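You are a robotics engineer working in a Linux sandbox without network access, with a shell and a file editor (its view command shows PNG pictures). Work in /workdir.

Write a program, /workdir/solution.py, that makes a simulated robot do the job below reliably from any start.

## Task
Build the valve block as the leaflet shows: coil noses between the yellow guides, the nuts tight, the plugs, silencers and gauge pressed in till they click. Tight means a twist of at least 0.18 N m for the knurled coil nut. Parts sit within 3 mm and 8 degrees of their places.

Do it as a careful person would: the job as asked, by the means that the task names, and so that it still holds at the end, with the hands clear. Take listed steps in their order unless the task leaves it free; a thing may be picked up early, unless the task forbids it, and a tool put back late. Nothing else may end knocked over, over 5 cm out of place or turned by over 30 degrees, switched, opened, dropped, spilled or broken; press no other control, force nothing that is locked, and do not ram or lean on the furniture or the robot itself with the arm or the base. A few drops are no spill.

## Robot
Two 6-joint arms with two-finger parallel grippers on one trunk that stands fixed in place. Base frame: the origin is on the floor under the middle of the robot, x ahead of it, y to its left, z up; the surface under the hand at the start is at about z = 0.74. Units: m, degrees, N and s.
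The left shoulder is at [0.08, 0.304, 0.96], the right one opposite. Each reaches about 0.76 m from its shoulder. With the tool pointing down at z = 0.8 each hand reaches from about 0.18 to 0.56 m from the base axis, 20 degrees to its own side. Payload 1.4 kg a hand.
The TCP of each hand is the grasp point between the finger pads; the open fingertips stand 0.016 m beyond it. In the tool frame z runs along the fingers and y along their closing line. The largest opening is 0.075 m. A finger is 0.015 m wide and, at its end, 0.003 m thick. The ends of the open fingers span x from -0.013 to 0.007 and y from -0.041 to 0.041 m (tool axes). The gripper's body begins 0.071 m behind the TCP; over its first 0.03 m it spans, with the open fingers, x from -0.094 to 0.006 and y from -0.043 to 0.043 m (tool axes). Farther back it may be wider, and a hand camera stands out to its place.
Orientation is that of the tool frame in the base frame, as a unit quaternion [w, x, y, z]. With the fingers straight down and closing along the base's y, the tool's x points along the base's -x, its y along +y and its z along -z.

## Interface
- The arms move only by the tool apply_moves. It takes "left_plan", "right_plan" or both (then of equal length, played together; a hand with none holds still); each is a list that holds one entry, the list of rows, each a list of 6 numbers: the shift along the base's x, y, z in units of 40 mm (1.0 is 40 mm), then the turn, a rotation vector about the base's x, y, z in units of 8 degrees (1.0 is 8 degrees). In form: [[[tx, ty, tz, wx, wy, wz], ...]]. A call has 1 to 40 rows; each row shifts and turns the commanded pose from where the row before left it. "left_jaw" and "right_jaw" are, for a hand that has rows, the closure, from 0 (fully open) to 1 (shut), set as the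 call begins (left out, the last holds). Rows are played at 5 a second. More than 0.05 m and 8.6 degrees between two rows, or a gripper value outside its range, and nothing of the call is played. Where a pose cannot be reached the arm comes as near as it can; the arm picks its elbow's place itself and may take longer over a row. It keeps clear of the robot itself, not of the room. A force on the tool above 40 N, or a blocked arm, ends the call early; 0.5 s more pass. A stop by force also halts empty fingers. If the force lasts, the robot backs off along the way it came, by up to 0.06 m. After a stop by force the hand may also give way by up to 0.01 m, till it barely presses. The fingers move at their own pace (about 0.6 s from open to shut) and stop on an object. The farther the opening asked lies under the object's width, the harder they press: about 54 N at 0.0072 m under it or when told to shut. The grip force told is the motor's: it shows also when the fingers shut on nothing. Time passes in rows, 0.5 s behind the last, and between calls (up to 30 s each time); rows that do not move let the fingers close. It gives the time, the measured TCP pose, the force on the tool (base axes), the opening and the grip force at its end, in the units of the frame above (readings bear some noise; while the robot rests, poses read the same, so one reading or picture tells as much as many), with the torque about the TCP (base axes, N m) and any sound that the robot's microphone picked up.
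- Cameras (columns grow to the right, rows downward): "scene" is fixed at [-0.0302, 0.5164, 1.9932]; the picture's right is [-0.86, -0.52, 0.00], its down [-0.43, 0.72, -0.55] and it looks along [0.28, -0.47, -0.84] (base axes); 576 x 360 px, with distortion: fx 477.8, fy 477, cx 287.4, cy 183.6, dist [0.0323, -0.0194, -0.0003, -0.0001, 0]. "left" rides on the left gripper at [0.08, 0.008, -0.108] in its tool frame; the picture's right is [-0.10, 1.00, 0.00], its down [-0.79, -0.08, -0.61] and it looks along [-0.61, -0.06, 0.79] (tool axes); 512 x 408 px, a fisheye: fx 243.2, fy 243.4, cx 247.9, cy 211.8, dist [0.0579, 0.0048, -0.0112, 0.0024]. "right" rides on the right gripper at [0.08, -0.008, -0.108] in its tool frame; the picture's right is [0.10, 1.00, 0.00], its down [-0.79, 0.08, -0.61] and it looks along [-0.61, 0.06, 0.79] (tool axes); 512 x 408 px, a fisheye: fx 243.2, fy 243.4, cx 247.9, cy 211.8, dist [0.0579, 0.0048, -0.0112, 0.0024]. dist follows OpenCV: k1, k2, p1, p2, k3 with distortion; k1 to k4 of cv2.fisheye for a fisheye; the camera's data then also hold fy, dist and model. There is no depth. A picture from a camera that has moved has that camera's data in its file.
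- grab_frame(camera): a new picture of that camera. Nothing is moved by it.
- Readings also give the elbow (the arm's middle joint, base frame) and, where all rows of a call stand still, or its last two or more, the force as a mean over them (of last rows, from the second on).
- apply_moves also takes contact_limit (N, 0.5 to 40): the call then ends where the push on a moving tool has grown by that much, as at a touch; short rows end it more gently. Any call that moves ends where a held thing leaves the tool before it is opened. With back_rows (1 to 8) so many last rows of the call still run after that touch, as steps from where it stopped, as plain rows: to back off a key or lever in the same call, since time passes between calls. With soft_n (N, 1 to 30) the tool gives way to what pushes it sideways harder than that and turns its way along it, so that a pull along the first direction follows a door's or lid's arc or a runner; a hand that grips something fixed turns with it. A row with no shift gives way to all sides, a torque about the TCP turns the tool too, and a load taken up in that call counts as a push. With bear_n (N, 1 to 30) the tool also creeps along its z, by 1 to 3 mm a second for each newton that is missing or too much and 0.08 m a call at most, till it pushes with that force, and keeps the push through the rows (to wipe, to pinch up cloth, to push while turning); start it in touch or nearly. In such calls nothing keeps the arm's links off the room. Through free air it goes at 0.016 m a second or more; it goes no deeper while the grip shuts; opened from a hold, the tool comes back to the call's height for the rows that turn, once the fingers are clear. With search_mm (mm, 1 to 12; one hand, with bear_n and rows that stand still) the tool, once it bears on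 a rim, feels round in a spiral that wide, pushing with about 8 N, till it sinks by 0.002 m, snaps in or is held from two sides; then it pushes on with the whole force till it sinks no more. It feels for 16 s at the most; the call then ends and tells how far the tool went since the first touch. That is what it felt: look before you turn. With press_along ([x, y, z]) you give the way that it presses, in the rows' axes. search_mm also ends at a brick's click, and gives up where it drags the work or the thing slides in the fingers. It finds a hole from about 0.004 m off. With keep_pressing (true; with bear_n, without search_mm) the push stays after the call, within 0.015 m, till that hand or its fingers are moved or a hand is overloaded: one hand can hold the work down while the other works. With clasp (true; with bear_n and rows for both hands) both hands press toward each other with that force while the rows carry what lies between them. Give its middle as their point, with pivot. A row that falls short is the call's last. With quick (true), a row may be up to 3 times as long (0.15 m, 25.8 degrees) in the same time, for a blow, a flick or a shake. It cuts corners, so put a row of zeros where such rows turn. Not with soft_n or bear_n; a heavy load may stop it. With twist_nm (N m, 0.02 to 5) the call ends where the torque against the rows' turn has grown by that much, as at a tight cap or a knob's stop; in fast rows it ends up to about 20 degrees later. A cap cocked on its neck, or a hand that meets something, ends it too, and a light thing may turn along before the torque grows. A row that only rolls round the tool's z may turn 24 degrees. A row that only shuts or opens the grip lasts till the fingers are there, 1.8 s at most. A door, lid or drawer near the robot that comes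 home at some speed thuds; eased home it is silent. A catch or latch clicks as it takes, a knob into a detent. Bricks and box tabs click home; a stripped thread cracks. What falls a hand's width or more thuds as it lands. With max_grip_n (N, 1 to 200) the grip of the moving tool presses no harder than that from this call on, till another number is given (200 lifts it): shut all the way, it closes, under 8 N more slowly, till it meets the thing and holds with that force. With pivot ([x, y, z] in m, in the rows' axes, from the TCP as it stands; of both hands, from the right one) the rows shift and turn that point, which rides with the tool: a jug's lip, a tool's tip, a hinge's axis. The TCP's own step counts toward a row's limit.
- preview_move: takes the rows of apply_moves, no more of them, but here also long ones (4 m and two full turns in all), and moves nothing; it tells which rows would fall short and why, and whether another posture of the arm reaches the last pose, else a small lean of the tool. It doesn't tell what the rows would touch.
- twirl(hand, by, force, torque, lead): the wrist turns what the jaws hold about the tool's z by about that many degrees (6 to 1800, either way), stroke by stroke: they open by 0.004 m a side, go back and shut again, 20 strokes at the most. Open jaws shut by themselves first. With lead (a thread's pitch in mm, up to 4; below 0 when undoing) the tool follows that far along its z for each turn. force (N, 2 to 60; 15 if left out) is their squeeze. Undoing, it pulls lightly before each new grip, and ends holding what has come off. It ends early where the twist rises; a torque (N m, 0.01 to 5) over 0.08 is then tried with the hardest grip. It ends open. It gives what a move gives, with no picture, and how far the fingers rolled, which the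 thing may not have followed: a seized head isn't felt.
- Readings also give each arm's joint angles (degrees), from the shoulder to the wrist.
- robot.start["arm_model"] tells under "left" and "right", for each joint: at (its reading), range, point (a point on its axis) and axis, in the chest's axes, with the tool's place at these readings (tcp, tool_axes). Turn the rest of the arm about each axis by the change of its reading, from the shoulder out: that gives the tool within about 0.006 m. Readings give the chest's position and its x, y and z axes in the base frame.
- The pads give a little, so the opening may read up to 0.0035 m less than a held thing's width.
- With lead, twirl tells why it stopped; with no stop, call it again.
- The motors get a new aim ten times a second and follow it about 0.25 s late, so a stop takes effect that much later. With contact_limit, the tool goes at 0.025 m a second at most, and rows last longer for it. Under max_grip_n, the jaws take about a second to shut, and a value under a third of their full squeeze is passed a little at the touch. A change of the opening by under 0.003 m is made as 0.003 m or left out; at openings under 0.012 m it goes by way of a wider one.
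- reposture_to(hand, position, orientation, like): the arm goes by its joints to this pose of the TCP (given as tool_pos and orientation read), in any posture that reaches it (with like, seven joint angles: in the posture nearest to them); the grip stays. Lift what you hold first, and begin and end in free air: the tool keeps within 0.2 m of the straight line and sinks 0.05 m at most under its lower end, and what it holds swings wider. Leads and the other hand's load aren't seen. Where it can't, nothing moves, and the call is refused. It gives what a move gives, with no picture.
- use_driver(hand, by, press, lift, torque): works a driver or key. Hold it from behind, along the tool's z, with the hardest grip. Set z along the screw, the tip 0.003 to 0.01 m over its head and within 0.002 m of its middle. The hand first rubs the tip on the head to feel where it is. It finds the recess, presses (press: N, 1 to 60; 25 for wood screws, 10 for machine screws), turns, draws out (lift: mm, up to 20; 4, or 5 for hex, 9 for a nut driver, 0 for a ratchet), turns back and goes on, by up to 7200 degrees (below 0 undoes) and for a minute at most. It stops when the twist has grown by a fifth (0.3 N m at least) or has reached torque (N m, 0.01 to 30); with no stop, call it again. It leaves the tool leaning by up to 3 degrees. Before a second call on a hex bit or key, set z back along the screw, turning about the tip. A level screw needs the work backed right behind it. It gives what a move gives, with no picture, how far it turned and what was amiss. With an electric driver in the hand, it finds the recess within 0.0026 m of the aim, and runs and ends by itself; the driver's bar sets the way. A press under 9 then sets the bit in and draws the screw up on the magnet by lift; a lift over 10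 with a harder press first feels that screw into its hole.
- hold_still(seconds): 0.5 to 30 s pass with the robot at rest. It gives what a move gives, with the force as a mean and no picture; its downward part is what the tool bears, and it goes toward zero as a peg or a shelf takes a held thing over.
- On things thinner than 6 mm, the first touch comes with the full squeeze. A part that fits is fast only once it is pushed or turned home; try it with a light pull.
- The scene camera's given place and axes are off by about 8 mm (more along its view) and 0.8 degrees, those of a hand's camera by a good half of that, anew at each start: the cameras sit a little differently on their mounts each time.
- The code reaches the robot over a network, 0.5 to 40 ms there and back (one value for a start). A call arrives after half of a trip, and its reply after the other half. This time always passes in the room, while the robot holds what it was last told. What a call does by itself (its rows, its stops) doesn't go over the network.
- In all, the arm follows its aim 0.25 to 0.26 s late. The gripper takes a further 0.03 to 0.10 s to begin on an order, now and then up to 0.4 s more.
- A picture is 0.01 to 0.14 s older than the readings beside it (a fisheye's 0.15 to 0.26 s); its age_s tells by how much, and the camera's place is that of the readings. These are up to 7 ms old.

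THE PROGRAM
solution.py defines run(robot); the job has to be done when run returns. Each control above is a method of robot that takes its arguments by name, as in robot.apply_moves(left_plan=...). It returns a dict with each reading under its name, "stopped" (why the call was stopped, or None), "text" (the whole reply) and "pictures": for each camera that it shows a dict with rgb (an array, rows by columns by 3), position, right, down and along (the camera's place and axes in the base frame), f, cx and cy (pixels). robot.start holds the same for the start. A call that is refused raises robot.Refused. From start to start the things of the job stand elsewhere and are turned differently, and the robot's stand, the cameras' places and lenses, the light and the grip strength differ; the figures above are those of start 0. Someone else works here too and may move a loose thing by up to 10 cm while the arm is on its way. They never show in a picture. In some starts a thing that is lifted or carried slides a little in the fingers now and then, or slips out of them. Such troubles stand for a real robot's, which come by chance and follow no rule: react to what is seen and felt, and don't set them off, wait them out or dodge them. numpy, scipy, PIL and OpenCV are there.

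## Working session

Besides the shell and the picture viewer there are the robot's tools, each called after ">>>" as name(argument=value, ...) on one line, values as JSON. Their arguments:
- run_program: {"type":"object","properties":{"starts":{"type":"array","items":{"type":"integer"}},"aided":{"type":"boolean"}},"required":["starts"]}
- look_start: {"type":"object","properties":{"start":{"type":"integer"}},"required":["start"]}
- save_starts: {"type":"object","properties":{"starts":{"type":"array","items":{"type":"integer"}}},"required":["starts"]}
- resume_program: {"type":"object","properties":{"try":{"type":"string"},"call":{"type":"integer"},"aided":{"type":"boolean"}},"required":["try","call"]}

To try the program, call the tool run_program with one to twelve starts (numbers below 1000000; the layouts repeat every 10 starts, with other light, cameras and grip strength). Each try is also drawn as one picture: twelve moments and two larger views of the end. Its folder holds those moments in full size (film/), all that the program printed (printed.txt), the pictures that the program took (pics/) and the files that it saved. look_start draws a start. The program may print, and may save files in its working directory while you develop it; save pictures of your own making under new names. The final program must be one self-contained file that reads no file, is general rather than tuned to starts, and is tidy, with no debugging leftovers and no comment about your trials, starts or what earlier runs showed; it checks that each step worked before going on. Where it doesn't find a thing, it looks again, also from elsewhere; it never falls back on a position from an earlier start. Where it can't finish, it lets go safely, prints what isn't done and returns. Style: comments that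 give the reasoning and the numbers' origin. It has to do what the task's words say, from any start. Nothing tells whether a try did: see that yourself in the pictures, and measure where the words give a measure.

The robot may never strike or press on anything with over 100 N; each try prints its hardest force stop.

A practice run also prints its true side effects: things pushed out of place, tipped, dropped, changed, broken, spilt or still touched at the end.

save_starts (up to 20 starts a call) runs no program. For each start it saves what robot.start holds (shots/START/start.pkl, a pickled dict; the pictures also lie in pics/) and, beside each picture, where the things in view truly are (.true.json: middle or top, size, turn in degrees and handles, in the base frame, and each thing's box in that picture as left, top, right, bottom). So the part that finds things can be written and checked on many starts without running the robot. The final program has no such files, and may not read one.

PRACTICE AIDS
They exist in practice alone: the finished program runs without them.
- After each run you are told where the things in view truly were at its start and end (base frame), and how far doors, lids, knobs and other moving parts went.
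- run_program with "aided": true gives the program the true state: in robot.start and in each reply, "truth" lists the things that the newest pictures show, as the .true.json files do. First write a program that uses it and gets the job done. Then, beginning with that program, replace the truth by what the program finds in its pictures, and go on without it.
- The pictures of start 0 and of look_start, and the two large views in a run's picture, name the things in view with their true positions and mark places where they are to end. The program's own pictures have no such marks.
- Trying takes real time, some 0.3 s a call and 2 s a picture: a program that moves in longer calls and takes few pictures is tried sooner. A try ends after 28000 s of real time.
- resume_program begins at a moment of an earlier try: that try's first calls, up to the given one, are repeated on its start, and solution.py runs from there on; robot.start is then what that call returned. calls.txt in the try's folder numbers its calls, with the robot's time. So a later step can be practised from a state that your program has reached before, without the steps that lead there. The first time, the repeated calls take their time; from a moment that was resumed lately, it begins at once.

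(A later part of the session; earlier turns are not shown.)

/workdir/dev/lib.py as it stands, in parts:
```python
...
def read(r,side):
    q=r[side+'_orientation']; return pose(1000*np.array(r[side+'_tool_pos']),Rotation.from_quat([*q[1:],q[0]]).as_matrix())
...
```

```bash
cd /workdir && cp -r src dev/src_ctx12 && python3 dev/build.py && wc -l solution.py && grep -n -i "truth\|open(\|pickle\|np.load\|start [0-9]\|trial\|earlier run" solution.py; python3 -c "import ast;ast.parse(open('solution.py').read())"; cat src/10_geom.py src/30_things.py src/50_arm.py
```

```text
2264 lines
2261 solution.py
"""Builds the valve block: three coils, their nuts, three plugs, two silencers and the gauge, in the leaflet's order.

The arms' readings are degrees off, so all is measured with the hand cameras: models of the things
are fitted to the pictures' edges, and the bolted manifold calibrates both arms on the way.  Each
part is looked at before it is gripped, in the fingers, and on its seat.  A nut is done when it
bears twice the twist asked for, a push fit when its click was heard.  After any trouble the hand
is emptied, the scene is looked at again and the step is planned anew.
"""

import contextlib
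import functools
import itertools

import cv2
import numpy as np
from scipy.linalg import block_diag
from scipy.spatial.transform import Rotation

# ---------------------------------------------------------------------------
# Geometry.  Lengths are in mm and poses are 4x4 matrices; metres appear only
# where the robot is spoken to.
# ---------------------------------------------------------------------------

ORIGIN, UP = np.zeros(3), np.array([0.0, 0.0, 1.0])
DEG = np.pi / 180


def rotation(vector):
    return cv2.Rodrigues(np.asarray(vector, float))[0]


def rotation_vector(matrix):
    return Rotation.from_matrix(matrix).as_rotvec()


def pose(position=(0, 0, 0), matrix=None):
    out = np.eye(4)
    out[:3, 3] = position
    if matrix is not None:
        out[:3, :3] = matrix
    return out


def upright(x, y, z, yaw=0.0):
    return pose((x, y, z), rotation(UP * yaw))


def inverse(p):
    return np.linalg.inv(p)


def carry(p, points):
    return np.asarray(points, float) @ p[:3, :3].T + p[:3, 3]


def nudge(six):
    """The pose of a shift (first three) and a rotation vector (last three)."""
    return pose(six[:3], rotation(six[3:6]))


def as_six(p):
    return np.r_[p[:3, 3], rotation_vector(p[:3, :3])]


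def shifted(p, shift):
    return pose(shift) @ p


def turned(p, vector, about):
    """The pose p, turned by a rotation vector about a point (outer frame)."""
    r = rotation(vector)
    return pose(about - r @ about, r) @ p


def moved(p, six):
    """The pose p, shifted and turned about its own origin along the outer axes."""
    return pose(p[:3, 3] + six[:3], rotation(six[3:6]) @ p[:3, :3])


def difference(p, q):
    """The six numbers that move q to p."""
    return np.r_[p[:3, 3] - q[:3, 3], rotation_vector(p[:3, :3] @ q[:3, :3].T)]


def blend(p, q, share):
    """The pose this share of the straight way from p to q."""
    return moved(p, share * difference(q, p))


def yaw_of(p):
    return np.arctan2(p[1, 0] - p[0, 1], p[0, 0] + p[1, 1])


def lean_of(p):
    return np.arccos(np.clip(p[2, 2], -1, 1))


def wrap(angle, period=2 * np.pi):
    return (angle + period / 2) % period - period / 2


def norm(v):
    return np.linalg.norm(v, axis=-1)


def unit(v):
    return v / np.maximum(norm(v), 1e-9)[..., None]


# ---------------------------------------------------------------------------
# The things of the job, measured from close-up pictures.  Each has its origin
# in the middle of its foot; a coil has it on the axis of its bore.  The feet
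# are chamfered, so that their edges show a little above the origin.
# ---------------------------------------------------------------------------

VALVES = (-58.0, 0.0, 58.0)      # x of the three valves along the manifold
STEM_Y, SOCKET_Y = 26.2, -38.0
EXHAUSTS = ((118.3, 3.1), (118.3, 43.1))
GAUGE_PORT = (-118.1, 22.1)
NESTS = (-60.0, 0.0, 60.0)       # x of the places along a holder
HOLDER_PLATE = slab(0, 0, 88, 64, (1.5, 10), "grey")
LEAFLET_ON_STAND = pose((0, 0, 6), rotation((0, 30 * DEG, 0)))
BENCH_TOP = 740.0


def well(x, y, outer, inner, z, material):
    """The four walls of a rectangular socket."""
    mid, half = np.add(outer, inner) / 2, np.subtract(outer, inner) / 2
    return ([slab(x + s * mid[0], y, half[0], outer[1], z, material) for s in (-1, 1)]
            + [slab(x, y + s * mid[1], outer[0], half[1], z, material) for s in (-1, 1)])


def manifold_solids():
    solids = [slab(0, 0, 150, 66, (0, 10), "plate"),
              box((-86.9, 86.9), (-57.1, -10.6), (10, 41), "grey"),
              box((-94.4, 94.4), (-10.6, 56.5), (10, 40.7), "alu"),
              box((-137.5, 137.5), (-10.6, 56.5), (10, 32.5), "alu"),
              rod(*GAUGE_PORT, 9.5, (32.5, 44.3), "brass"), rod(*GAUGE_PORT, 9.5, (44.3, 47), "black"),
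              rod(*GAUGE_PORT, 6, mark(47), "hole")]
    solids += [rod(x, -43.1, 4, mark(13.1), "alu") for x in (-125.1, 125.1)]
    for port in EXHAUSTS:
        solids += [rod(*port, 8.5, (32.5, 45.7), "brass"), rod(*port, 8.6, (45.7, 46.2), "blue"),
                   rod(*port, 3.85, mark(46.2), "hole")]
    for x in VALVES:
        solids += [box((x - 15.7, x + 15.7), (-8.3, 53.5), (40.7, 62.7), "alu"),
                   rod(x, STEM_Y, 4.7, (62.7, 87.4), "steel"), rod(x, STEM_Y, 4.2, (87.4, 101.4), "steel")]
        solids += [slab(x + s * 10.2, 4.6, 2.25, 4.8, (62.7, 71.3), "yellow") for s in (-1, 1)]
        solids += [rod(x + s * 10, 49, 1.3, mark(63), "hole") for s in (-1, 1)]
        solids += well(x, SOCKET_Y, (10.3, 7.3), (7.3, 4.3), (41, 49.3), "black")
    return solids


def fittings_holder_solids():
    solids = [HOLDER_PLATE]
    for x in NESTS:
        solids += well(x, -35.8, (11, 8), (8.2, 5.1), (10, 17.8), "grey")
        solids.append(rod(x, 30.5, 9.2 if x > 0 else 8.3, (10, 24.5), "grey"))
    return solids


SHAPES = {
    "manifold": Shape(manifold_solids()),
    "fittings holder": Shape(fittings_holder_solids()),
    "solenoid holder": Shape([HOLDER_PLATE] + [rod(x, y, 3.6, (10, 18), "grey") for x in NESTS for y in (-35.5, 36)]),
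    "holder": Shape([HOLDER_PLATE]),
    "leaflet": Shape([slab(1, 0, 1, 211, (0, 302), "white")]),
    "coil": Shape([box((-11.8, 11.8), (-14.9, 14.8), (0.7, 30), "black"),
                   box((-7, 7), (-26.8, -14.9), (0.5, 21.8), "grey"),
                   rod(0, 0, 5.4, mark(30), "hole"), rod(0, 0, 5.4, mark(0.7), "hole")]
                  + [box(mark(s * 11.8), (-10.1, 10.1), (7.9, 24.3), "label") for s in (-1, 1)]),
    "nut": Shape([rod(0, 0, 12.2, (4.3, 16), "yellow"), rod(0, 0, 8.5, (0, 4.3), "yellow"),
                  rod(0, 0, 4.3, mark(16), "hole"), rod(0, 0, 4.3, mark(0), "hole")]),
    "plug": Shape([slab(0, 0, 10.3, 7.5, (8.8, 27.9), "orange"), slab(0, 0, 7, 3.8, (0.9, 8.8), "black"),
                   rod(0, 0, 3, mark(29.3), "lamp")]),
    "silencer": Shape([rod(0, 0, 7.7, (19.2, 44.9), "white"), rod(0, 0, 7.8, (14.2, 19.2), "blue"),
                       rod(0, 0, 3.8, (0.6, 14.2), "blue")]),
    "gauge": Shape([rod(0, 0, 18.6, (22.7, 42.5), "black"), rod(0, 0, 18.5, mark(42.5), "white"),
                    rod(0, 0, 4.8, (0.9, 22.7), "brass")]),
}

# The leaflet's steps in their order: each part's pose when it is home, in the manifold's frame.
SEATS = {
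    "coil": [upright(x, STEM_Y, 62.6) for x in VALVES],
    "nut": [upright(x, STEM_Y, 92.5) for x in VALVES],
    "plug": [upright(x, SOCKET_Y, 41) for x in VALVES],
    "silencer": [upright(*port, 33.4) for port in EXHAUSTS],
    "gauge": [upright(*GAUGE_PORT, 33.4)],
}
# For each kind: its height over its seat when it stands on the rim, the height under which
# it has surely entered, and the push that makes it enter.
ENTRY = {"coil": (39.5, 33, 4), "nut": (9.8, 8.3, 4), "plug": (8.3, 4.5, 20),
         "silencer": (13, 8, 6), "gauge": (14, 9, 6)}
# ---------------------------------------------------------------------------
# Moving an arm.  In plain rows the joints act as known springs, so a force can
# be set by where the command is put.
# ---------------------------------------------------------------------------

class Trouble(Exception):
    """A step did not come off; the job looks again and plans anew."""


class Unreachable(Trouble):
    """No pose or way was found, and nothing has moved."""


# N mm per rad, from the force read while a hand was led against the bench.
JOINT_STIFFNESS = np.array([80, 80, 80, 10, 10, 10]) * 1000.0
ROW_UNITS = np.repeat([40, 8 * DEG], 3)
FULL_SQUEEZE = 200      # this number lifts the limit on the grip
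# Steps of the joints that move the tool by about 25 mm.  A stretched arm whose pitch joints
# go much faster than this to a row overshoots, and its hand dips by up to 25 mm.
PACE = np.array([3, 3, 4, 5, 6, 8]) * DEG


def hand_down(azimuth, tilt):
    """The tool's axes with a level closing line, the fingers tilted from straight down toward an azimuth."""
    return rotation(UP * azimuth) @ rotation((0, -tilt, 0)) @ np.diag([-1.0, 1.0, -1.0])


class Arm:
    def __init__(self, robot, side):
        self.robot, self.side = robot, side
        self.mirror = 1 if side == "right" else -1
        points = robot.start["arm_model"][side]["point"]
        self.shoulder = 1000 * (np.array(robot.start["chest position"]) + (*points[0][:2], points[1][2]))
        # The part in the fingers, and its pose in the tool frame: now, and as it was taken.
        self.held, self.grip, self.first_grip = None, None, None
        self.gain, self.heard = None, ""
        self._read(robot.start)
        self.first_picture = robot.start["pictures"][side]
        self.calibration = Calibration(self.shoulder, inverse(self.reading) @ View(self.first_picture).pose)
        self.rebase()

    def _call(self, control, **arguments):
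        try:
            reply = control(**arguments)
        except self.robot.Refused as refusal:
            raise Trouble(f"refused: {refusal}") from None
        self._read(reply)
        return reply

    def _read(self, reply):
        w, x, y, z = reply[self.side + "_orientation"]
        position = 1000 * np.array(reply[self.side + "_tool_pos"])
        self.reading = pose(position, Rotation.from_quat([x, y, z, w]).as_matrix())
        self.q = joints_for(self.shoulder, self.reading)
        self.opening = 1000 * reply[self.side + "_width"]
        self.force = np.array(reply[self.side + "_wrist_force"])
        self.joint_angles = reply[self.side + "_joint angles"]
        self.heard += " ".join(line for line in reply["text"].splitlines() if line.startswith("heard"))
        if self.held:
            self.held.pose = self.tool @ self.grip

    def rebase(self, command=None):
        """Rows are steps from the command, which is not told; sending the arm to where it is makes it known."""
        self.command, self.calls = self.reading if command is None else command, 0
        x, y, z, w = Rotation.from_matrix(self.command[:3, :3]).as_quat()
        self._call(self.robot.reposture_to, hand=self.side, position=list(self.command[:3, 3] / 1000),
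                   orientation=[w, x, y, z], like=self.joint_angles)

    @property
    def tool(self):
        return self.calibration.tool(self.q)

    @property
    def slide(self):
        """How far the held part has come down in the fingers."""
        return (self.tool @ self.first_grip)[2, 3] - (self.tool @ self.grip)[2, 3]

    @property
    def aim(self):
        """The commanded joint angles."""
        return joints_for(self.shoulder, self.command)

    def play(self, path, opening=None, **options):
        """Command these joint angles, one set to a row; too long a step is split.

        Gives False where a limit on the twist ended the move; any other stop is trouble.
        """
        poses, path = [self.command], within_limits(np.array(path))
        for goal, turns in zip(forward(self.shoulder, path)[0], np.diff(path, axis=0, prepend=[self.aim])):
            start, step = poses[-1], difference(goal, poses[-1])
            count = int(max(norm(step[:3]) / 45, norm(step[3:]) / (8.4 * DEG), *np.abs(turns / PACE)[1:4])) + 1
            poses += [blend(start, goal, (k + 1) / count) for k in range(count)]
        if opening is not None:
            options[self.side + "_jaw"] = float(np.clip(1 - opening / FULL_OPENING, 0, 1))
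        for first in range(0, len(poses) - 1, 40):
            batch = poses[first:first + 41]
            rows = [(difference(b, a) / ROW_UNITS).round(7).tolist() for a, b in zip(batch, batch[1:])]
            reply = self._call(self.robot.apply_moves, **{self.side + "_plan": [rows]}, **options)
            # A row that falls short ends the call too.
            stopped = reply["stopped"] or "out of reach" * ("out of reach" in reply["text"])
            self.command, self.calls = batch[-1], self.calls + 1
            if stopped:
                self.rebase()
            # No part is as thin as 10 mm where it is held.
            if self.held and self.opening < 10:
                self.held.state, self.held = "lost", None
                raise Trouble("the part slipped out of the fingers")
            if stopped and "torque grew" in stopped:
                return False
            if stopped:
                raise Trouble(stopped)
        return True

    def set_opening(self, opening, squeeze=FULL_SQUEEZE):
        self.play([self.q], opening, max_grip_n=squeeze)

    def line(self, *goals, step=10.0):
        """Joint angles along straight lines from the tool's pose through these, `step` mm apart."""
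        start, tools = self.tool, []
        for goal in goals:
            way = difference(goal, start)
            count = int(max(norm(way[:3]), 200 * norm(way[3:])) / step) + 1
            tools += [blend(start, goal, (k + 1) / count) for k in range(count)]
            start = goal
        return self.calibration.joints(np.array(tools))

    def glide(self, *goals, step=10.0, opening=None):
        """The two still rows at the end make the force that is read a mean."""
        path = self.line(*goals, step=step)
        self.play([*path, path[-1], path[-1]], opening)

    def settle(self, goal, point, across, along, tries=5):
        """Bring a point of the tool frame within these distances (level, upright) of its goal.

        The joints stick and slip by about a millimetre, so this takes a few goes; to
        correct the whole miss at each would make the hand swing up and down.
        """
        for _ in range(tries):
            miss = carry(goal, point) - carry(self.tool, point)
            if norm(miss[:2]) < across and abs(miss[2]) < along:
                return
            strain = np.clip(self.aim - self.q, -0.8 * DEG, 0.8 * DEG)
            self.play([self.q + strain + 0.7 * (self.calibration.joints(goal) - self.q)] * 4)

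    def bearing(self, q, force):
        """The command at which the held part's foot, at joint angles q, pushes down with this force."""
        tool, points, axes = forward(self.shoulder, q + self.calibration.error[:6])
        return q - force * jacobian(points, axes, carry(tool, self.grip[:3, 3]))[2] / JOINT_STIFFNESS

    def press(self, goal, force, step=2.0):
        """Lower the held part to this pose of the tool, push with a force, and ease off to 2 N.

        The joints that move it sideways keep their strain, so that they stay put.
        """
        path = self.line(goal, step=step) + np.clip(self.aim - self.q, -0.3 * DEG, 0.3 * DEG) * (1, 0, 0, 0, 1, 1)
        forces = [*np.linspace(0, force, int(force / 4) + 3)[1:], force, force, force, force / 2 + 1, 2, 2]
        self.play([*path, *(self.bearing(path[-1], f) for f in forces)])

    def holds_fast(self):
        """Whether the held part stays down under a light pull: 14 mm of command, about 6 N."""
        q, start = self.q, self.tool[2, 3]
        pull = 14 / (self.calibration.tool(self.bearing(q, -1))[2, 3] - start)
        self.play([self.bearing(q, -share * pull) for share in (0.2, 0.4, 0.6, 0.8, 1, 1, 1)])
        fast = self.tool[2, 3] - start < 3.5
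        self.play([self.q] * 2)
        return fast

    def feel_in(self, force, reach):
        """Let the robot feel for the hole under the held part and push it in with this force."""
        down = -UP @ (self.calibration.local @ self.calibration.base)[:3, :3]
        self._call(self.robot.apply_moves, **{self.side + "_plan": [[[0] * 6] * 3]}, bear_n=force, search_mm=reach,
                   press_along=down.tolist())
        self.rebase()

    def picture(self):
        """A picture is up to 0.26 s older than the readings, so the arm must first have come to rest."""
        # A stretched arm's command creeps off the sum of the rows by some 0.05 mm a call; here, in
        # free air, it is put right before that comes to half a millimetre.
        if self.calls >= 10:
            with contextlib.suppress(Trouble):
                self.rebase(self.command)
        for _ in range(6):
            before = self.reading
            self._call(self.robot.hold_still, seconds=0.5)
            if norm(difference(self.reading, before)[:3]) < 0.8:
                break
        return self.robot.grab_frame(camera=self.side)["pictures"][self.side]

    def meet_camera(self, pictures):
        """Learn the camera's colours from a picture of the bench, and its place from the open fingers."""
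        self.gain = View(pictures[0]).gain
        self.calibration.mount = find_mount([self.first_picture, *pictures], self.calibration.mount, self.mirror)

    def view(self, picture, q, opening):
        """The picture, with its camera where the calibration puts it."""
        view = View(picture, self.gain)
        hide_hand(view, self.calibration.mount, opening)
        view.q = q
        view.pose, view.covariance = self.calibration.camera(q)
        return view
```

>>> run_program(starts=[100,101,102,103,104,105,106,107,108,109], aided=false)

```text
start 100: the program ran to its end; ended at 1629 s after 796 calls; force stops 0; side effects: none; picture: runs/033_start100/film.png
truly, at the start (base frame, m): valve manifold middle [0.448, -0.192, 0.791], turned 7.0 degrees; solenoid coil middle [0.538, 0.142, 0.765], turned -73.0 degrees; solenoid coil middle [0.555, 0.085, 0.765], turned -73.0 degrees; solenoid coil middle [0.572, 0.027, 0.765], turned -73.0 degrees; knurled coil nut middle [0.474, 0.123, 0.758], turned -73.0 degrees; knurled coil nut middle [0.492, 0.066, 0.758], turned -73.0 degrees; knurled coil nut middle [0.509, 0.023, 0.759], turned 107.0 degrees; indicator plug middle [0.455, -0.372, 0.764], turned -90.0 degrees; indicator plug middle [0.445, -0.417, 0.764], turned -118.0 degrees; indicator plug middle [0.443, -0.496, 0.764], turned 96.0 degrees; silencer middle [0.521, -0.372, 0.773], turned -90.0 degrees; silencer middle [0.522, -0.432, 0.773], turned -90.0 degrees; pressure gauge middle [0.522, -0.492, 0.771], turned -90.0 degrees; fittings holder middle [0.492, -0.432, 0.752], turned -90.0 degrees; solenoid holder middle [0.526, 0.076, 0.749], turned -73.0 degrees
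truly, at the end (base frame, m): valve manifold middle [0.448, -0.192, 0.791], turned 7.0 degrees; solenoid coil middle [0.503, -0.165, 0.817], turned 7.0 degrees; solenoid coil middle [0.445, -0.173, 0.817], turned 7.0 degrees; solenoid coil middle [0.387, -0.18, 0.817], turned 7.0 degrees; knurled coil nut middle [0.445, -0.166, 0.84], turned -41.0 degrees; knurled coil nut middle [0.502, -0.159, 0.84], turned -37.0 degrees; knurled coil nut middle [0.387, -0.174, 0.84], turned 126.0 degrees; indicator plug middle [0.51, -0.222, 0.795], turned -173.0 degrees; indicator plug middle [0.396, -0.237, 0.794], turned 7.0 degrees; indicator plug middle [0.453, -0.23, 0.794], turned -172.0 degrees; silencer middle [0.559, -0.134, 0.796], turned -78.0 degrees; silencer middle [0.565, -0.174, 0.796], turned -131.0 degrees; pressure gauge middle [0.328, -0.186, 0.794], turned -13.0 degrees; solenoid holder middle [0.526, 0.076, 0.749], turned -73.0 degrees; fittings holder middle [0.492, -0.432, 0.752], turned -90.0 degrees
Trouble: the nut is no longer there
Trouble: the silencer is not where it was

start 101: the program ran to its end; ended at 1785 s after 849 calls; force stops 0; side effects: none; picture: runs/033_start101/film.png
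truly, at the start (base frame, m): valve manifold middle [0.53, 0.104, 0.791], turned 99.0 degrees; solenoid coil middle [0.598, 0.462, 0.765], turned -70.0 degrees; solenoid coil middle [0.618, 0.406, 0.765], turned -70.0 degrees; solenoid coil middle [0.639, 0.349, 0.765], turned -70.0 degrees; knurled coil nut middle [0.541, 0.462, 0.758], turned -47.0 degrees; knurled coil nut middle [0.556, 0.383, 0.758], turned -70.0 degrees; knurled coil nut middle [0.577, 0.327, 0.758], turned -70.0 degrees; indicator plug middle [0.435, -0.125, 0.764], turned -74.0 degrees; indicator plug middle [0.452, -0.182, 0.764], turned -74.0 degrees; indicator plug middle [0.469, -0.24, 0.764], turned -74.0 degrees; silencer middle [0.498, -0.106, 0.773], turned -74.0 degrees; silencer middle [0.515, -0.163, 0.773], turned -74.0 degrees; pressure gauge middle [0.532, -0.221, 0.771], turned -74.0 degrees; fittings holder middle [0.486, -0.172, 0.752], turned -74.0 degrees; solenoid holder middle [0.59, 0.396, 0.749], turned -70.0 degrees
truly, at the end (base frame, m): valve manifold middle [0.53, 0.104, 0.791], turned 99.0 degrees; solenoid coil middle [0.519, 0.043, 0.817], turned 101.0 degrees; solenoid coil middle [0.501, 0.158, 0.817], turned 98.0 degrees; solenoid coil middle [0.51, 0.101, 0.817], turned 99.0 degrees; knurled coil nut middle [0.504, 0.1, 0.84], turned 112.0 degrees; knurled coil nut middle [0.513, 0.042, 0.84], turned 96.0 degrees; knurled coil nut middle [0.496, 0.157, 0.84], turned 95.0 degrees; indicator plug middle [0.576, 0.052, 0.795], turned -79.0 degrees; indicator plug middle [0.568, 0.109, 0.795], turned -82.0 degrees; indicator plug middle [0.559, 0.167, 0.794], turned 99.0 degrees; silencer middle [0.509, 0.22, 0.796], turned -110.0 degrees; silencer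 middle [0.47, 0.214, 0.796], turned -28.0 degrees; pressure gauge middle [0.526, -0.016, 0.794], turned 13.0 degrees; fittings holder middle [0.486, -0.172, 0.752], turned -74.0 degrees

start 102: the program ran to its end; ended at 1580 s after 753 calls; force stops 0; side effects: none; picture: runs/033_start102/film.png
truly, at the start (base frame, m): valve manifold middle [0.439, -0.182, 0.791], turned -2.0 degrees; solenoid coil middle [0.453, 0.282, 0.765], turned -66.0 degrees; solenoid coil middle [0.477, 0.227, 0.765], turned -66.0 degrees; solenoid coil middle [0.502, 0.172, 0.765], turned -66.0 degrees; knurled coil nut middle [0.393, 0.255, 0.758], turned -66.0 degrees; knurled coil nut middle [0.403, 0.189, 0.758], turned 56.0 degrees; knurled coil nut middle [0.425, 0.133, 0.758], turned 112.0 degrees; indicator plug middle [0.432, -0.316, 0.764], turned -80.0 degrees; indicator plug middle [0.442, -0.375, 0.764], turned -80.0 degrees; indicator plug middle [0.452, -0.434, 0.764], turned -80.0 degrees; silencer middle [0.497, -0.305, 0.773], turned -80.0 degrees; silencer middle [0.507, -0.364, 0.773], turned -80.0 degrees; pressure gauge middle [0.517, -0.423, 0.771], turned -80.0 degrees; fittings holder middle [0.477, -0.369, 0.752], turned -80.0 degrees; solenoid holder middle [0.45, 0.215, 0.749], turned -66.0 degrees; leaflet middle [0.733, -0.154, 0.873], turned -84.0 degrees
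truly, at the end (base frame, m): valve manifold middle [0.439, -0.182, 0.791], turned -2.0 degrees; solenoid coil middle [0.497, -0.164, 0.817], turned -3.0 degrees; solenoid coil middle [0.439, -0.162, 0.817], turned -3.0 degrees; solenoid coil middle [0.381, -0.159, 0.817], turned -2.0 degrees; knurled coil nut middle [0.498, -0.158, 0.84], turned -146.0 degrees; knurled coil nut middle [0.44, -0.156, 0.84], turned 65.0 degrees; knurled coil nut middle [0.382, -0.153, 0.84], turned 128.0 degrees; indicator plug middle [0.437, -0.22, 0.794], turned -3.0 degrees; indicator plug middle [0.379, -0.217, 0.795], turned -3.0 degrees; indicator plug middle [0.495, -0.222, 0.795], turned -3.0 degrees; silencer middle [0.558, -0.144, 0.796], turned -15.0 degrees; silencer middle [0.557, -0.184, 0.796], turned -64.0 degrees; pressure gauge middle [0.322, -0.155, 0.794], turned 76.0 degrees; solenoid holder middle [0.45, 0.215, 0.749], turned -66.0 degrees; fittings holder middle [0.477, -0.369, 0.752], turned -80.0 degrees

start 103: the program ran to its end; ended at 1845 s after 897 calls; force stops 0; side effects: none; picture: runs/033_start103/film.png
truly, at the start (base frame, m): valve manifold middle [0.548, 0.109, 0.791], turned 94.0 degrees; solenoid coil middle [0.649, 0.446, 0.765], turned -103.0 degrees; solenoid coil middle [0.636, 0.388, 0.765], turned -103.0 degrees; solenoid coil middle [0.622, 0.329, 0.765], turned -103.0 degrees; knurled coil nut middle [0.564, 0.447, 0.758], turned -176.0 degrees; knurled coil nut middle [0.571, 0.403, 0.758], turned -103.0 degrees; knurled coil nut middle [0.558, 0.344, 0.758], turned -103.0 degrees; indicator plug middle [0.443, -0.126, 0.764], turned -77.0 degrees; indicator plug middle [0.441, -0.204, 0.764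], turned 158.0 degrees; indicator plug middle [0.469, -0.243, 0.764], turned -77.0 degrees; silencer middle [0.507, -0.112, 0.773], turned -77.0 degrees; silencer middle [0.521, -0.17, 0.773], turned -77.0 degrees; pressure gauge middle [0.534, -0.229, 0.771], turned -77.0 degrees; fittings holder middle [0.491, -0.177, 0.752], turned -77.0 degrees; solenoid holder middle [0.606, 0.395, 0.749], turned -103.0 degrees
truly, at the end (base frame, m): valve manifold middle [0.548, 0.109, 0.791], turned 94.0 degrees; solenoid coil middle [0.532, 0.049, 0.817], turned 96.0 degrees; solenoid coil middle [0.528, 0.107, 0.817], turned 96.0 degrees; solenoid coil middle [0.524, 0.166, 0.817], turned 94.0 degrees; knurled coil nut middle [0.526, 0.049, 0.84], turned 114.0 degrees; knurled coil nut middle [0.519, 0.165, 0.84], turned -152.0 degrees; knurled coil nut middle [0.522, 0.107, 0.84], turned 8.0 degrees; indicator plug middle [0.59, 0.054, 0.794], turned -85.0 degrees; indicator plug middle [0.586, 0.112, 0.795], turned 94.0 degrees; indicator plug middle [0.582, 0.169, 0.795], turned 93.0 degrees; silencer middle [0.538, 0.226, 0.796], turned -94.0 degrees; silencer middle [0.498, 0.224, 0.796], turned -117.0 degrees; pressure gauge middle [0.534, -0.01, 0.794], turned -127.0 degrees; fittings holder middle [0.491, -0.177, 0.752], turned -77.0 degrees; solenoid holder middle [0.606, 0.395, 0.749], turned -103.0 degrees
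Trouble: a holder has been moved
Trouble: the fingers missed the nut
Trouble: a holder has been moved

start 104: the program ran to its end; ended at 2295 s after 1069 calls; force stops 0; side effects: none; picture: runs/033_start104/film.png
truly, at the start (base frame, m): valve manifold middle [0.546, -0.014, 0.791], turned -127.0 degrees; solenoid coil middle [0.544, 0.328, 0.765], turned -158.0 degrees; solenoid coil middle [0.523, 0.284, 0.765], turned -122.0 degrees; solenoid coil middle [0.491, 0.233, 0.765], turned -122.0 degrees; knurled coil nut middle [0.499, 0.369, 0.758], turned -122.0 degrees; knurled coil nut middle [0.448, 0.321, 0.758], turned 79.0 degrees; knurled coil nut middle [0.435, 0.268, 0.758], turned -122.0 degrees; indicator plug middle [0.561, -0.243, 0.764], turned -99.0 degrees; indicator plug middle [0.552, -0.302, 0.764], turned -99.0 degrees; indicator plug middle [0.543, -0.361, 0.764], turned -99.0 degrees; silencer middle [0.627, -0.253, 0.773], turned -99.0 degrees; silencer middle [0.617, -0.313, 0.773], turned -99.0 degrees; pressure gauge middle [0.608, -0.372, 0.771], turned -99.0 degrees; solenoid holder middle [0.498, 0.299, 0.749], turned -122.0 degrees; fittings holder middle [0.588, -0.308, 0.752], turned -99.0 degrees
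truly, at the end (base frame, m): valve manifold middle [0.546, -0.014, 0.791], turned -127.0 degrees; solenoid coil middle [0.528, -0.073, 0.817], turned -125.0 degrees; solenoid coil middle [0.563, -0.026, 0.817], turned -125.0 degrees; solenoid coil middle [0.597, 0.02, 0.817], turned -129.0 degrees; knurled coil nut middle [0.602, 0.016, 0.84], turned -146.0 degrees; knurled coil nut middle [0.567, -0.03, 0.84], turned -19.0 degrees; knurled coil nut middle [0.532, -0.076, 0.84], turned 11.0 degrees; indicator plug middle [0.481, -0.038, 0.795], turned -127.0 degrees; indicator plug middle [0.516, 0.008, 0.794], turned -127.0 degrees; indicator plug middle [0.551, 0.055, 0.795], turned -126.0 degrees; silencer middle [0.478, -0.11, 0.796], turned -22.0 degrees; silencer middle [0.51, -0.134, 0.796], turned -4.0 degrees; pressure gauge middle [0.635, 0.067, 0.794], turned 79.0 degrees; solenoid holder middle [0.498, 0.3, 0.749], turned -122.0 degrees; fittings holder middle [0.588, -0.308, 0.752], turned -99.0 degrees
Trouble: the gauge does not go in

start 105: the program ran to its end; ended at 2061 s after 984 calls; force stops 0; side effects: none; picture: runs/033_start105/film.png
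truly, at the start (base frame, m): valve manifold middle [0.557, 0.02, 0.791], turned -144.0 degrees; solenoid coil middle [0.531, 0.372, 0.765], turned -64.0 degrees; solenoid coil middle [0.557, 0.318, 0.765], turned -64.0 degrees; solenoid coil middle [0.583, 0.264, 0.765], turned -64.0 degrees; knurled coil nut middle [0.471, 0.344, 0.758], turned -64.0 degrees; knurled coil nut middle [0.497, 0.29, 0.758], turned -64.0 degrees; knurled coil nut middle [0.499, 0.243, 0.758], turned 47.0 degrees; indicator plug middle [0.443, -0.22, 0.764], turned -100.0 degrees; indicator plug middle [0.423, -0.259, 0.764], turned 97.0 degrees; indicator plug middle [0.421, -0.338, 0.764], turned -100.0 degrees; silencer middle [0.508, -0.232, 0.773], turned -100.0 degrees; silencer middle [0.497, -0.291, 0.773], turned -100.0 degrees; pressure gauge middle [0.486, -0.35, 0.771], turned -100.0 degrees; fittings holder middle [0.467, -0.285, 0.752], turned -100.0 degrees; solenoid holder middle [0.53, 0.305, 0.749], turned -64.0 degrees
truly, at the end (base frame, m): valve manifold middle [0.557, 0.02, 0.791], turned -144.0 degrees; solenoid coil middle [0.615, 0.038, 0.817], turned -145.0 degrees; solenoid coil middle [0.523, -0.031, 0.817], turned -142.0 degrees; solenoid coil middle [0.569, 0.004, 0.817], turned -145.0 degrees; knurled coil nut middle [0.526, -0.035, 0.84], turned -104.0 degrees; knurled coil nut middle [0.573, -0.001, 0.84], turned -47.0 degrees; knurled coil nut middle [0.619, 0.034, 0.84], turned 108.0 degrees; indicator plug middle [0.488, 0.016, 0.794], turned -144.0 degrees; indicator plug middle [0.581, 0.085, 0.795], turned 36.0 degrees; indicator plug middle [0.534, 0.051, 0.795], turned -144.0 degrees; silencer middle [0.464, -0.052, 0.796], turned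 20.0 degrees; silencer middle [0.488, -0.085, 0.796], turned 10.0 degrees; pressure gauge middle [0.665, 0.072, 0.794], turned 37.0 degrees; fittings holder middle [0.467, -0.286, 0.752], turned -101.0 degrees; solenoid holder middle [0.529, 0.305, 0.749], turned -64.0 degrees
Trouble: stopped in row 12 (left hand): the arm was blocked; the commanded pose is now the measured one

start 106: the program ran to its end; ended at 1505 s after 696 calls; force stops 0; side effects: none; picture: runs/033_start106/film.png
truly, at the start (base frame, m): valve manifold middle [0.454, -0.18, 0.791], turned 157.0 degrees; solenoid coil middle [0.565, 0.172, 0.765], turned -59.0 degrees; solenoid coil middle [0.586, 0.11, 0.765], turned -116.0 degrees; solenoid coil middle [0.627, 0.069, 0.765], turned -59.0 degrees; knurled coil nut middle [0.514, 0.153, 0.759], turned -87.0 degrees; knurled coil nut middle [0.539, 0.087, 0.758], turned -59.0 degrees; knurled coil nut middle [0.57, 0.035, 0.758], turned -59.0 degrees; indicator plug middle [0.442, -0.346, 0.764], turned 161.0 degrees; indicator plug middle [0.425, -0.403, 0.764], turned -89.0 degrees; indicator plug middle [0.426, -0.463, 0.764], turned -89.0 degrees; silencer middle [0.489, -0.342, 0.773], turned -89.0 degrees; silencer middle [0.489, -0.386, 0.773], turned -47.0 degrees; pressure gauge middle [0.492, -0.462, 0.771], turned -89.0 degrees; fittings holder middle [0.461, -0.403, 0.752], turned -89.0 degrees; solenoid holder middle [0.57, 0.105, 0.749], turned -59.0 degrees
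truly, at the end (base frame, m): valve manifold middle [0.454, -0.18, 0.791], turned 157.0 degrees; solenoid coil middle [0.447, -0.198, 0.817], turned 157.0 degrees; solenoid coil middle [0.5, -0.221, 0.817], turned 158.0 degrees; solenoid coil middle [0.393, -0.175, 0.817], turned 157.0 degrees; knurled coil nut middle [0.391, -0.181, 0.84], turned 169.0 degrees; knurled coil nut middle [0.444, -0.204, 0.84], turned -48.0 degrees; knurled coil nut middle [0.498, -0.226, 0.84], turned -48.0 degrees; indicator plug middle [0.522, -0.167, 0.794], turned 157.0 degrees; indicator plug middle [0.469, -0.145, 0.795], turned -23.0 degrees; indicator plug middle [0.415, -0.122, 0.795], turned -23.0 degrees; silencer middle [0.329, -0.174, 0.796], turned 21.0 degrees; silencer middle [0.344, -0.137, 0.796], turned 153.0 degrees; pressure gauge middle [0.555, -0.245, 0.794], turned -29.0 degrees; fittings holder middle [0.461, -0.403, 0.752], turned -89.0 degrees; solenoid holder middle [0.57, 0.105, 0.749], turned -59.0 degrees
Trouble: the part slipped out of the fingers

start 107: the program ran to its end; ended at 2068 s after 930 calls; force stops 0; side effects: none; picture: runs/033_start107/film.png
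truly, at the start (base frame, m): valve manifold middle [0.585, 0.125, 0.791], turned -167.0 degrees; solenoid coil middle [0.599, 0.459, 0.765], turned -114.0 degrees; solenoid coil middle [0.575, 0.404, 0.765], turned -114.0 degrees; solenoid coil middle [0.55, 0.35, 0.765], turned -114.0 degrees; knurled coil nut middle [0.523, 0.483, 0.758], turned -18.0 degrees; knurled coil nut middle [0.514, 0.431, 0.758], turned -114.0 degrees; knurled coil nut middle [0.49, 0.376, 0.758], turned -114.0 degrees; indicator plug middle [0.522, -0.077, 0.764], turned -118.0 degrees; indicator plug middle [0.493, -0.13, 0.764], turned -118.0 degrees; indicator plug middle [0.465, -0.183, 0.764], turned -118.0 degrees; silencer middle [0.58, -0.109, 0.773], turned -118.0 degrees; silencer middle [0.558, -0.177, 0.773], turned -102.0 degrees; pressure gauge middle [0.523, -0.214, 0.771], turned -118.0 degrees; fittings holder middle [0.525, -0.147, 0.752], turned -118.0 degrees
truly, at the end (base frame, m): valve manifold middle [0.585, 0.125, 0.791], turned -167.0 degrees; solenoid coil middle [0.646, 0.119, 0.817], turned -165.0 degrees; solenoid coil middle [0.589, 0.105, 0.817], turned -167.0 degrees; solenoid coil middle [0.533, 0.092, 0.817], turned -165.0 degrees; knurled coil nut middle [0.59, 0.1, 0.84], turned -31.0 degrees; knurled coil nut middle [0.534, 0.087, 0.84], turned -22.0 degrees; knurled coil nut middle [0.647, 0.113, 0.84], turned -129.0 degrees; indicator plug middle [0.632, 0.175, 0.795], turned -167.0 degrees; indicator plug middle [0.576, 0.162, 0.794], turned -167.0 degrees; indicator plug middle [0.519, 0.149, 0.794], turned -167.0 degrees; silencer middle [0.47, 0.096, 0.796], turned -95.0 degrees; silencer middle [0.479, 0.057, 0.796], turned -16.0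 degrees; pressure gauge middle [0.704, 0.131, 0.794], turned -123.0 degrees; fittings holder middle [0.525, -0.147, 0.752], turned -119.0 degrees; solenoid holder middle [0.547, 0.417, 0.749], turned -114.0 degrees
Trouble: the nut is not where it was
Trouble: the nut hangs from the fingertips

start 108: the program ran to its end; ended at 1514 s after 690 calls; force stops 0; side effects: none; picture: runs/033_start108/film.png
truly, at the start (base frame, m): valve manifold middle [0.404, -0.239, 0.791], turned -179.0 degrees; solenoid coil middle [0.447, 0.153, 0.765], turned -53.0 degrees; solenoid coil middle [0.483, 0.105, 0.765], turned -53.0 degrees; solenoid coil middle [0.521, 0.036, 0.765], turned 81.0 degrees; knurled coil nut middle [0.394, 0.113, 0.758], turned -53.0 degrees; knurled coil nut middle [0.432, 0.052, 0.759], turned 114.0 degrees; knurled coil nut middle [0.467, 0.018, 0.758], turned -53.0 degrees; indicator plug middle [0.367, -0.372, 0.764], turned -79.0 degrees; indicator plug middle [0.356, -0.417, 0.764], turned 15.0 degrees; indicator plug middle [0.389, -0.49, 0.764], turned -79.0 degrees; silencer middle [0.432, -0.36, 0.773], turned -79.0 degrees; silencer middle [0.443, -0.419, 0.773], turned -79.0 degrees; pressure gauge middle [0.454, -0.478, 0.771], turned -79.0 degrees; solenoid holder middle [0.459, 0.087, 0.749], turned -53.0 degrees; fittings holder middle [0.413, -0.425, 0.752], turned -79.0 degrees
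truly, at the end (base frame, m): valve manifold middle [0.404, -0.239, 0.791], turned -179.0 degrees; solenoid coil middle [0.404, -0.259, 0.817], turned -179.0 degrees; solenoid coil middle [0.463, -0.258, 0.817], turned -179.0 degrees; solenoid coil middle [0.347, -0.26, 0.817], turned -179.0 degrees; knurled coil nut middle [0.405, -0.265, 0.84], turned -74.0 degrees; knurled coil nut middle [0.347, -0.266, 0.84], turned 53.0 degrees; knurled coil nut middle [0.463, -0.264, 0.84], turned -125.0 degrees; indicator plug middle [0.345, -0.202, 0.795], turned 1.0 degrees; indicator plug middle [0.403, -0.201, 0.795], turned -178.0 degrees; indicator plug middle [0.461, -0.2, 0.795], turned 1.0 degrees; silencer middle [0.286, -0.244, 0.796], turned 30.0 degrees; silencer middle [0.287, -0.284, 0.796], turned -20.0 degrees; pressure gauge middle [0.523, -0.259, 0.794], turned -90.0 degrees; fittings holder middle [0.413, -0.425, 0.752], turned -79.0 degrees; solenoid holder middle [0.46, 0.088, 0.749], turned -53.0 degrees
Trouble: a holder has been moved
Trouble: the nut hangs from the fingertips

start 109: the program ran to its end; ended at 1696 s after 853 calls; force stops 0; side effects: none; picture: runs/033_start109/film.png
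truly, at the start (base frame, m): valve manifold middle [0.5, -0.156, 0.791], turned 158.0 degrees; solenoid coil middle [0.572, 0.2, 0.765], turned -102.0 degrees; solenoid coil middle [0.559, 0.142, 0.765], turned -102.0 degrees; solenoid coil middle [0.546, 0.083, 0.765], turned -102.0 degrees; knurled coil nut middle [0.507, 0.214, 0.758], turned -102.0 degrees; knurled coil nut middle [0.494, 0.156, 0.758], turned -102.0 degrees; knurled coil nut middle [0.49, 0.112, 0.758], turned 72.0 degrees; indicator plug middle [0.574, -0.334, 0.764], turned -89.0 degrees; indicator plug middle [0.574, -0.394, 0.764], turned -89.0 degrees; indicator plug middle [0.575, -0.454, 0.764], turned -89.0 degrees; silencer middle [0.64, -0.333, 0.773], turned -89.0 degrees; silencer middle [0.64, -0.393, 0.773], turned -89.0 degrees; pressure gauge middle [0.641, -0.453, 0.771], turned -89.0 degrees; solenoid holder middle [0.529, 0.148, 0.749], turned -102.0 degrees; fittings holder middle [0.61, -0.393, 0.752], turned -89.0 degrees
truly, at the end (base frame, m): valve manifold middle [0.5, -0.156, 0.791], turned 158.0 degrees; solenoid coil middle [0.438, -0.153, 0.817], turned 158.0 degrees; solenoid coil middle [0.493, -0.175, 0.817], turned 158.0 degrees; solenoid coil middle [0.546, -0.197, 0.817], turned 159.0 degrees; knurled coil nut middle [0.436, -0.159, 0.84], turned -115.0 degrees; knurled coil nut middle [0.49, -0.18, 0.84], turned -97.0 degrees; knurled coil nut middle [0.544, -0.202, 0.84], turned 78.0 degrees; indicator plug middle [0.567, -0.142, 0.795], turned -22.0 degrees; indicator plug middle [0.514, -0.121, 0.794], turned -22.0 degrees; indicator plug middle [0.46, -0.099, 0.794], turned -22.0 degrees; silencer middle [0.389, -0.115, 0.796], turned 27.0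 degrees; silencer middle [0.374, -0.152, 0.796], turned -4.0 degrees; pressure gauge middle [0.601, -0.22, 0.794], turned -73.0 degrees; solenoid holder middle [0.529, 0.148, 0.749], turned -102.0 degrees
Trouble: the nut is no longer there
Trouble: the nut is not where it was
```

```bash
cd /workdir && cp solution.py dev/solution_run033.py && ls runs/033_start105 && ls runs/033_start105/film | head -20 && grep -n -i "block" runs/033_start105/calls.txt | head; head -5 runs/033_start105/calls.txt | cut -c1-300; cat dev/sv.py | head -30
```

```text
calls.txt
film
film.png
pics
printed.txt
solution.py
00_0s.png
01_81s.png
02_139s.png
03_198s.png
04_310s.png
05_486s.png
06_753s.png
07_981s.png
08_1214s.png
09_1421s.png
10_1760s.png
11_2061s.png
1 0.8 s reposture_to
2 1.5 s reposture_to
3 4.4 s apply_moves
4 5.4 s hold_still
5 5.4 s grab_frame
from lib import *
import sys
def load(run): return pickle.load(open(f'/workdir/runs/{run}/snaps.pkl','rb'))
def toview(e):
    v=View.__new__(View); v.focal,v.centre,v.dist=e['lens']; v.pose=e['cam']; v.rgb=cv2.imdecode(e['rgb'],1).astype(np.float32); v.image=v.rgb@OPPONENT.T.astype(np.float32)
    v.free=np.unpackbits(e['free']).reshape(v.rgb.shape[:2])>0; return v
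def tobodies(e):
    out=[]
    for n,p,s in e['bodies']: b=Body(n,SHAPES[n],p); b.state=s; out.append(b)
    return out
def toworld(e):
    W=World(); B=tobodies(e); W.manifold=B[0]; W.leaflet=([b for b in B if b.name=='leaflet']+[None])[0]; W.holders=[b for b in B if 'holder' in b.name]; W.parts=[b for b in B if b.name in HOLDS]; return W
if __name__=='__main__':
    # sv.py run cols scale [crop=x0,y0,x1,y1] [raw] calls...
    S=load(sys.argv[1]); cols=int(sys.argv[2]); k=int(sys.argv[3]); crop=None; ims=[]; raw=False
    for a in sys.argv[4:]:
        if a.startswith('crop='): crop=list(map(int,a[5:].split(','))); continue
        if a=='raw': raw=not raw; continue
        e=min(S,key=lambda e:abs(e['n']-int(a))); B=tobodies(e)
        im=draw(toview(e),[] if raw else B,B,k=k,crop=crop).copy(); cv2.putText(im,str(e['n']),(4,16),0,0.6,(0,255,255),2); ims.append(im)
    mont(ims,cols,'/workdir/dev/m.png')
```

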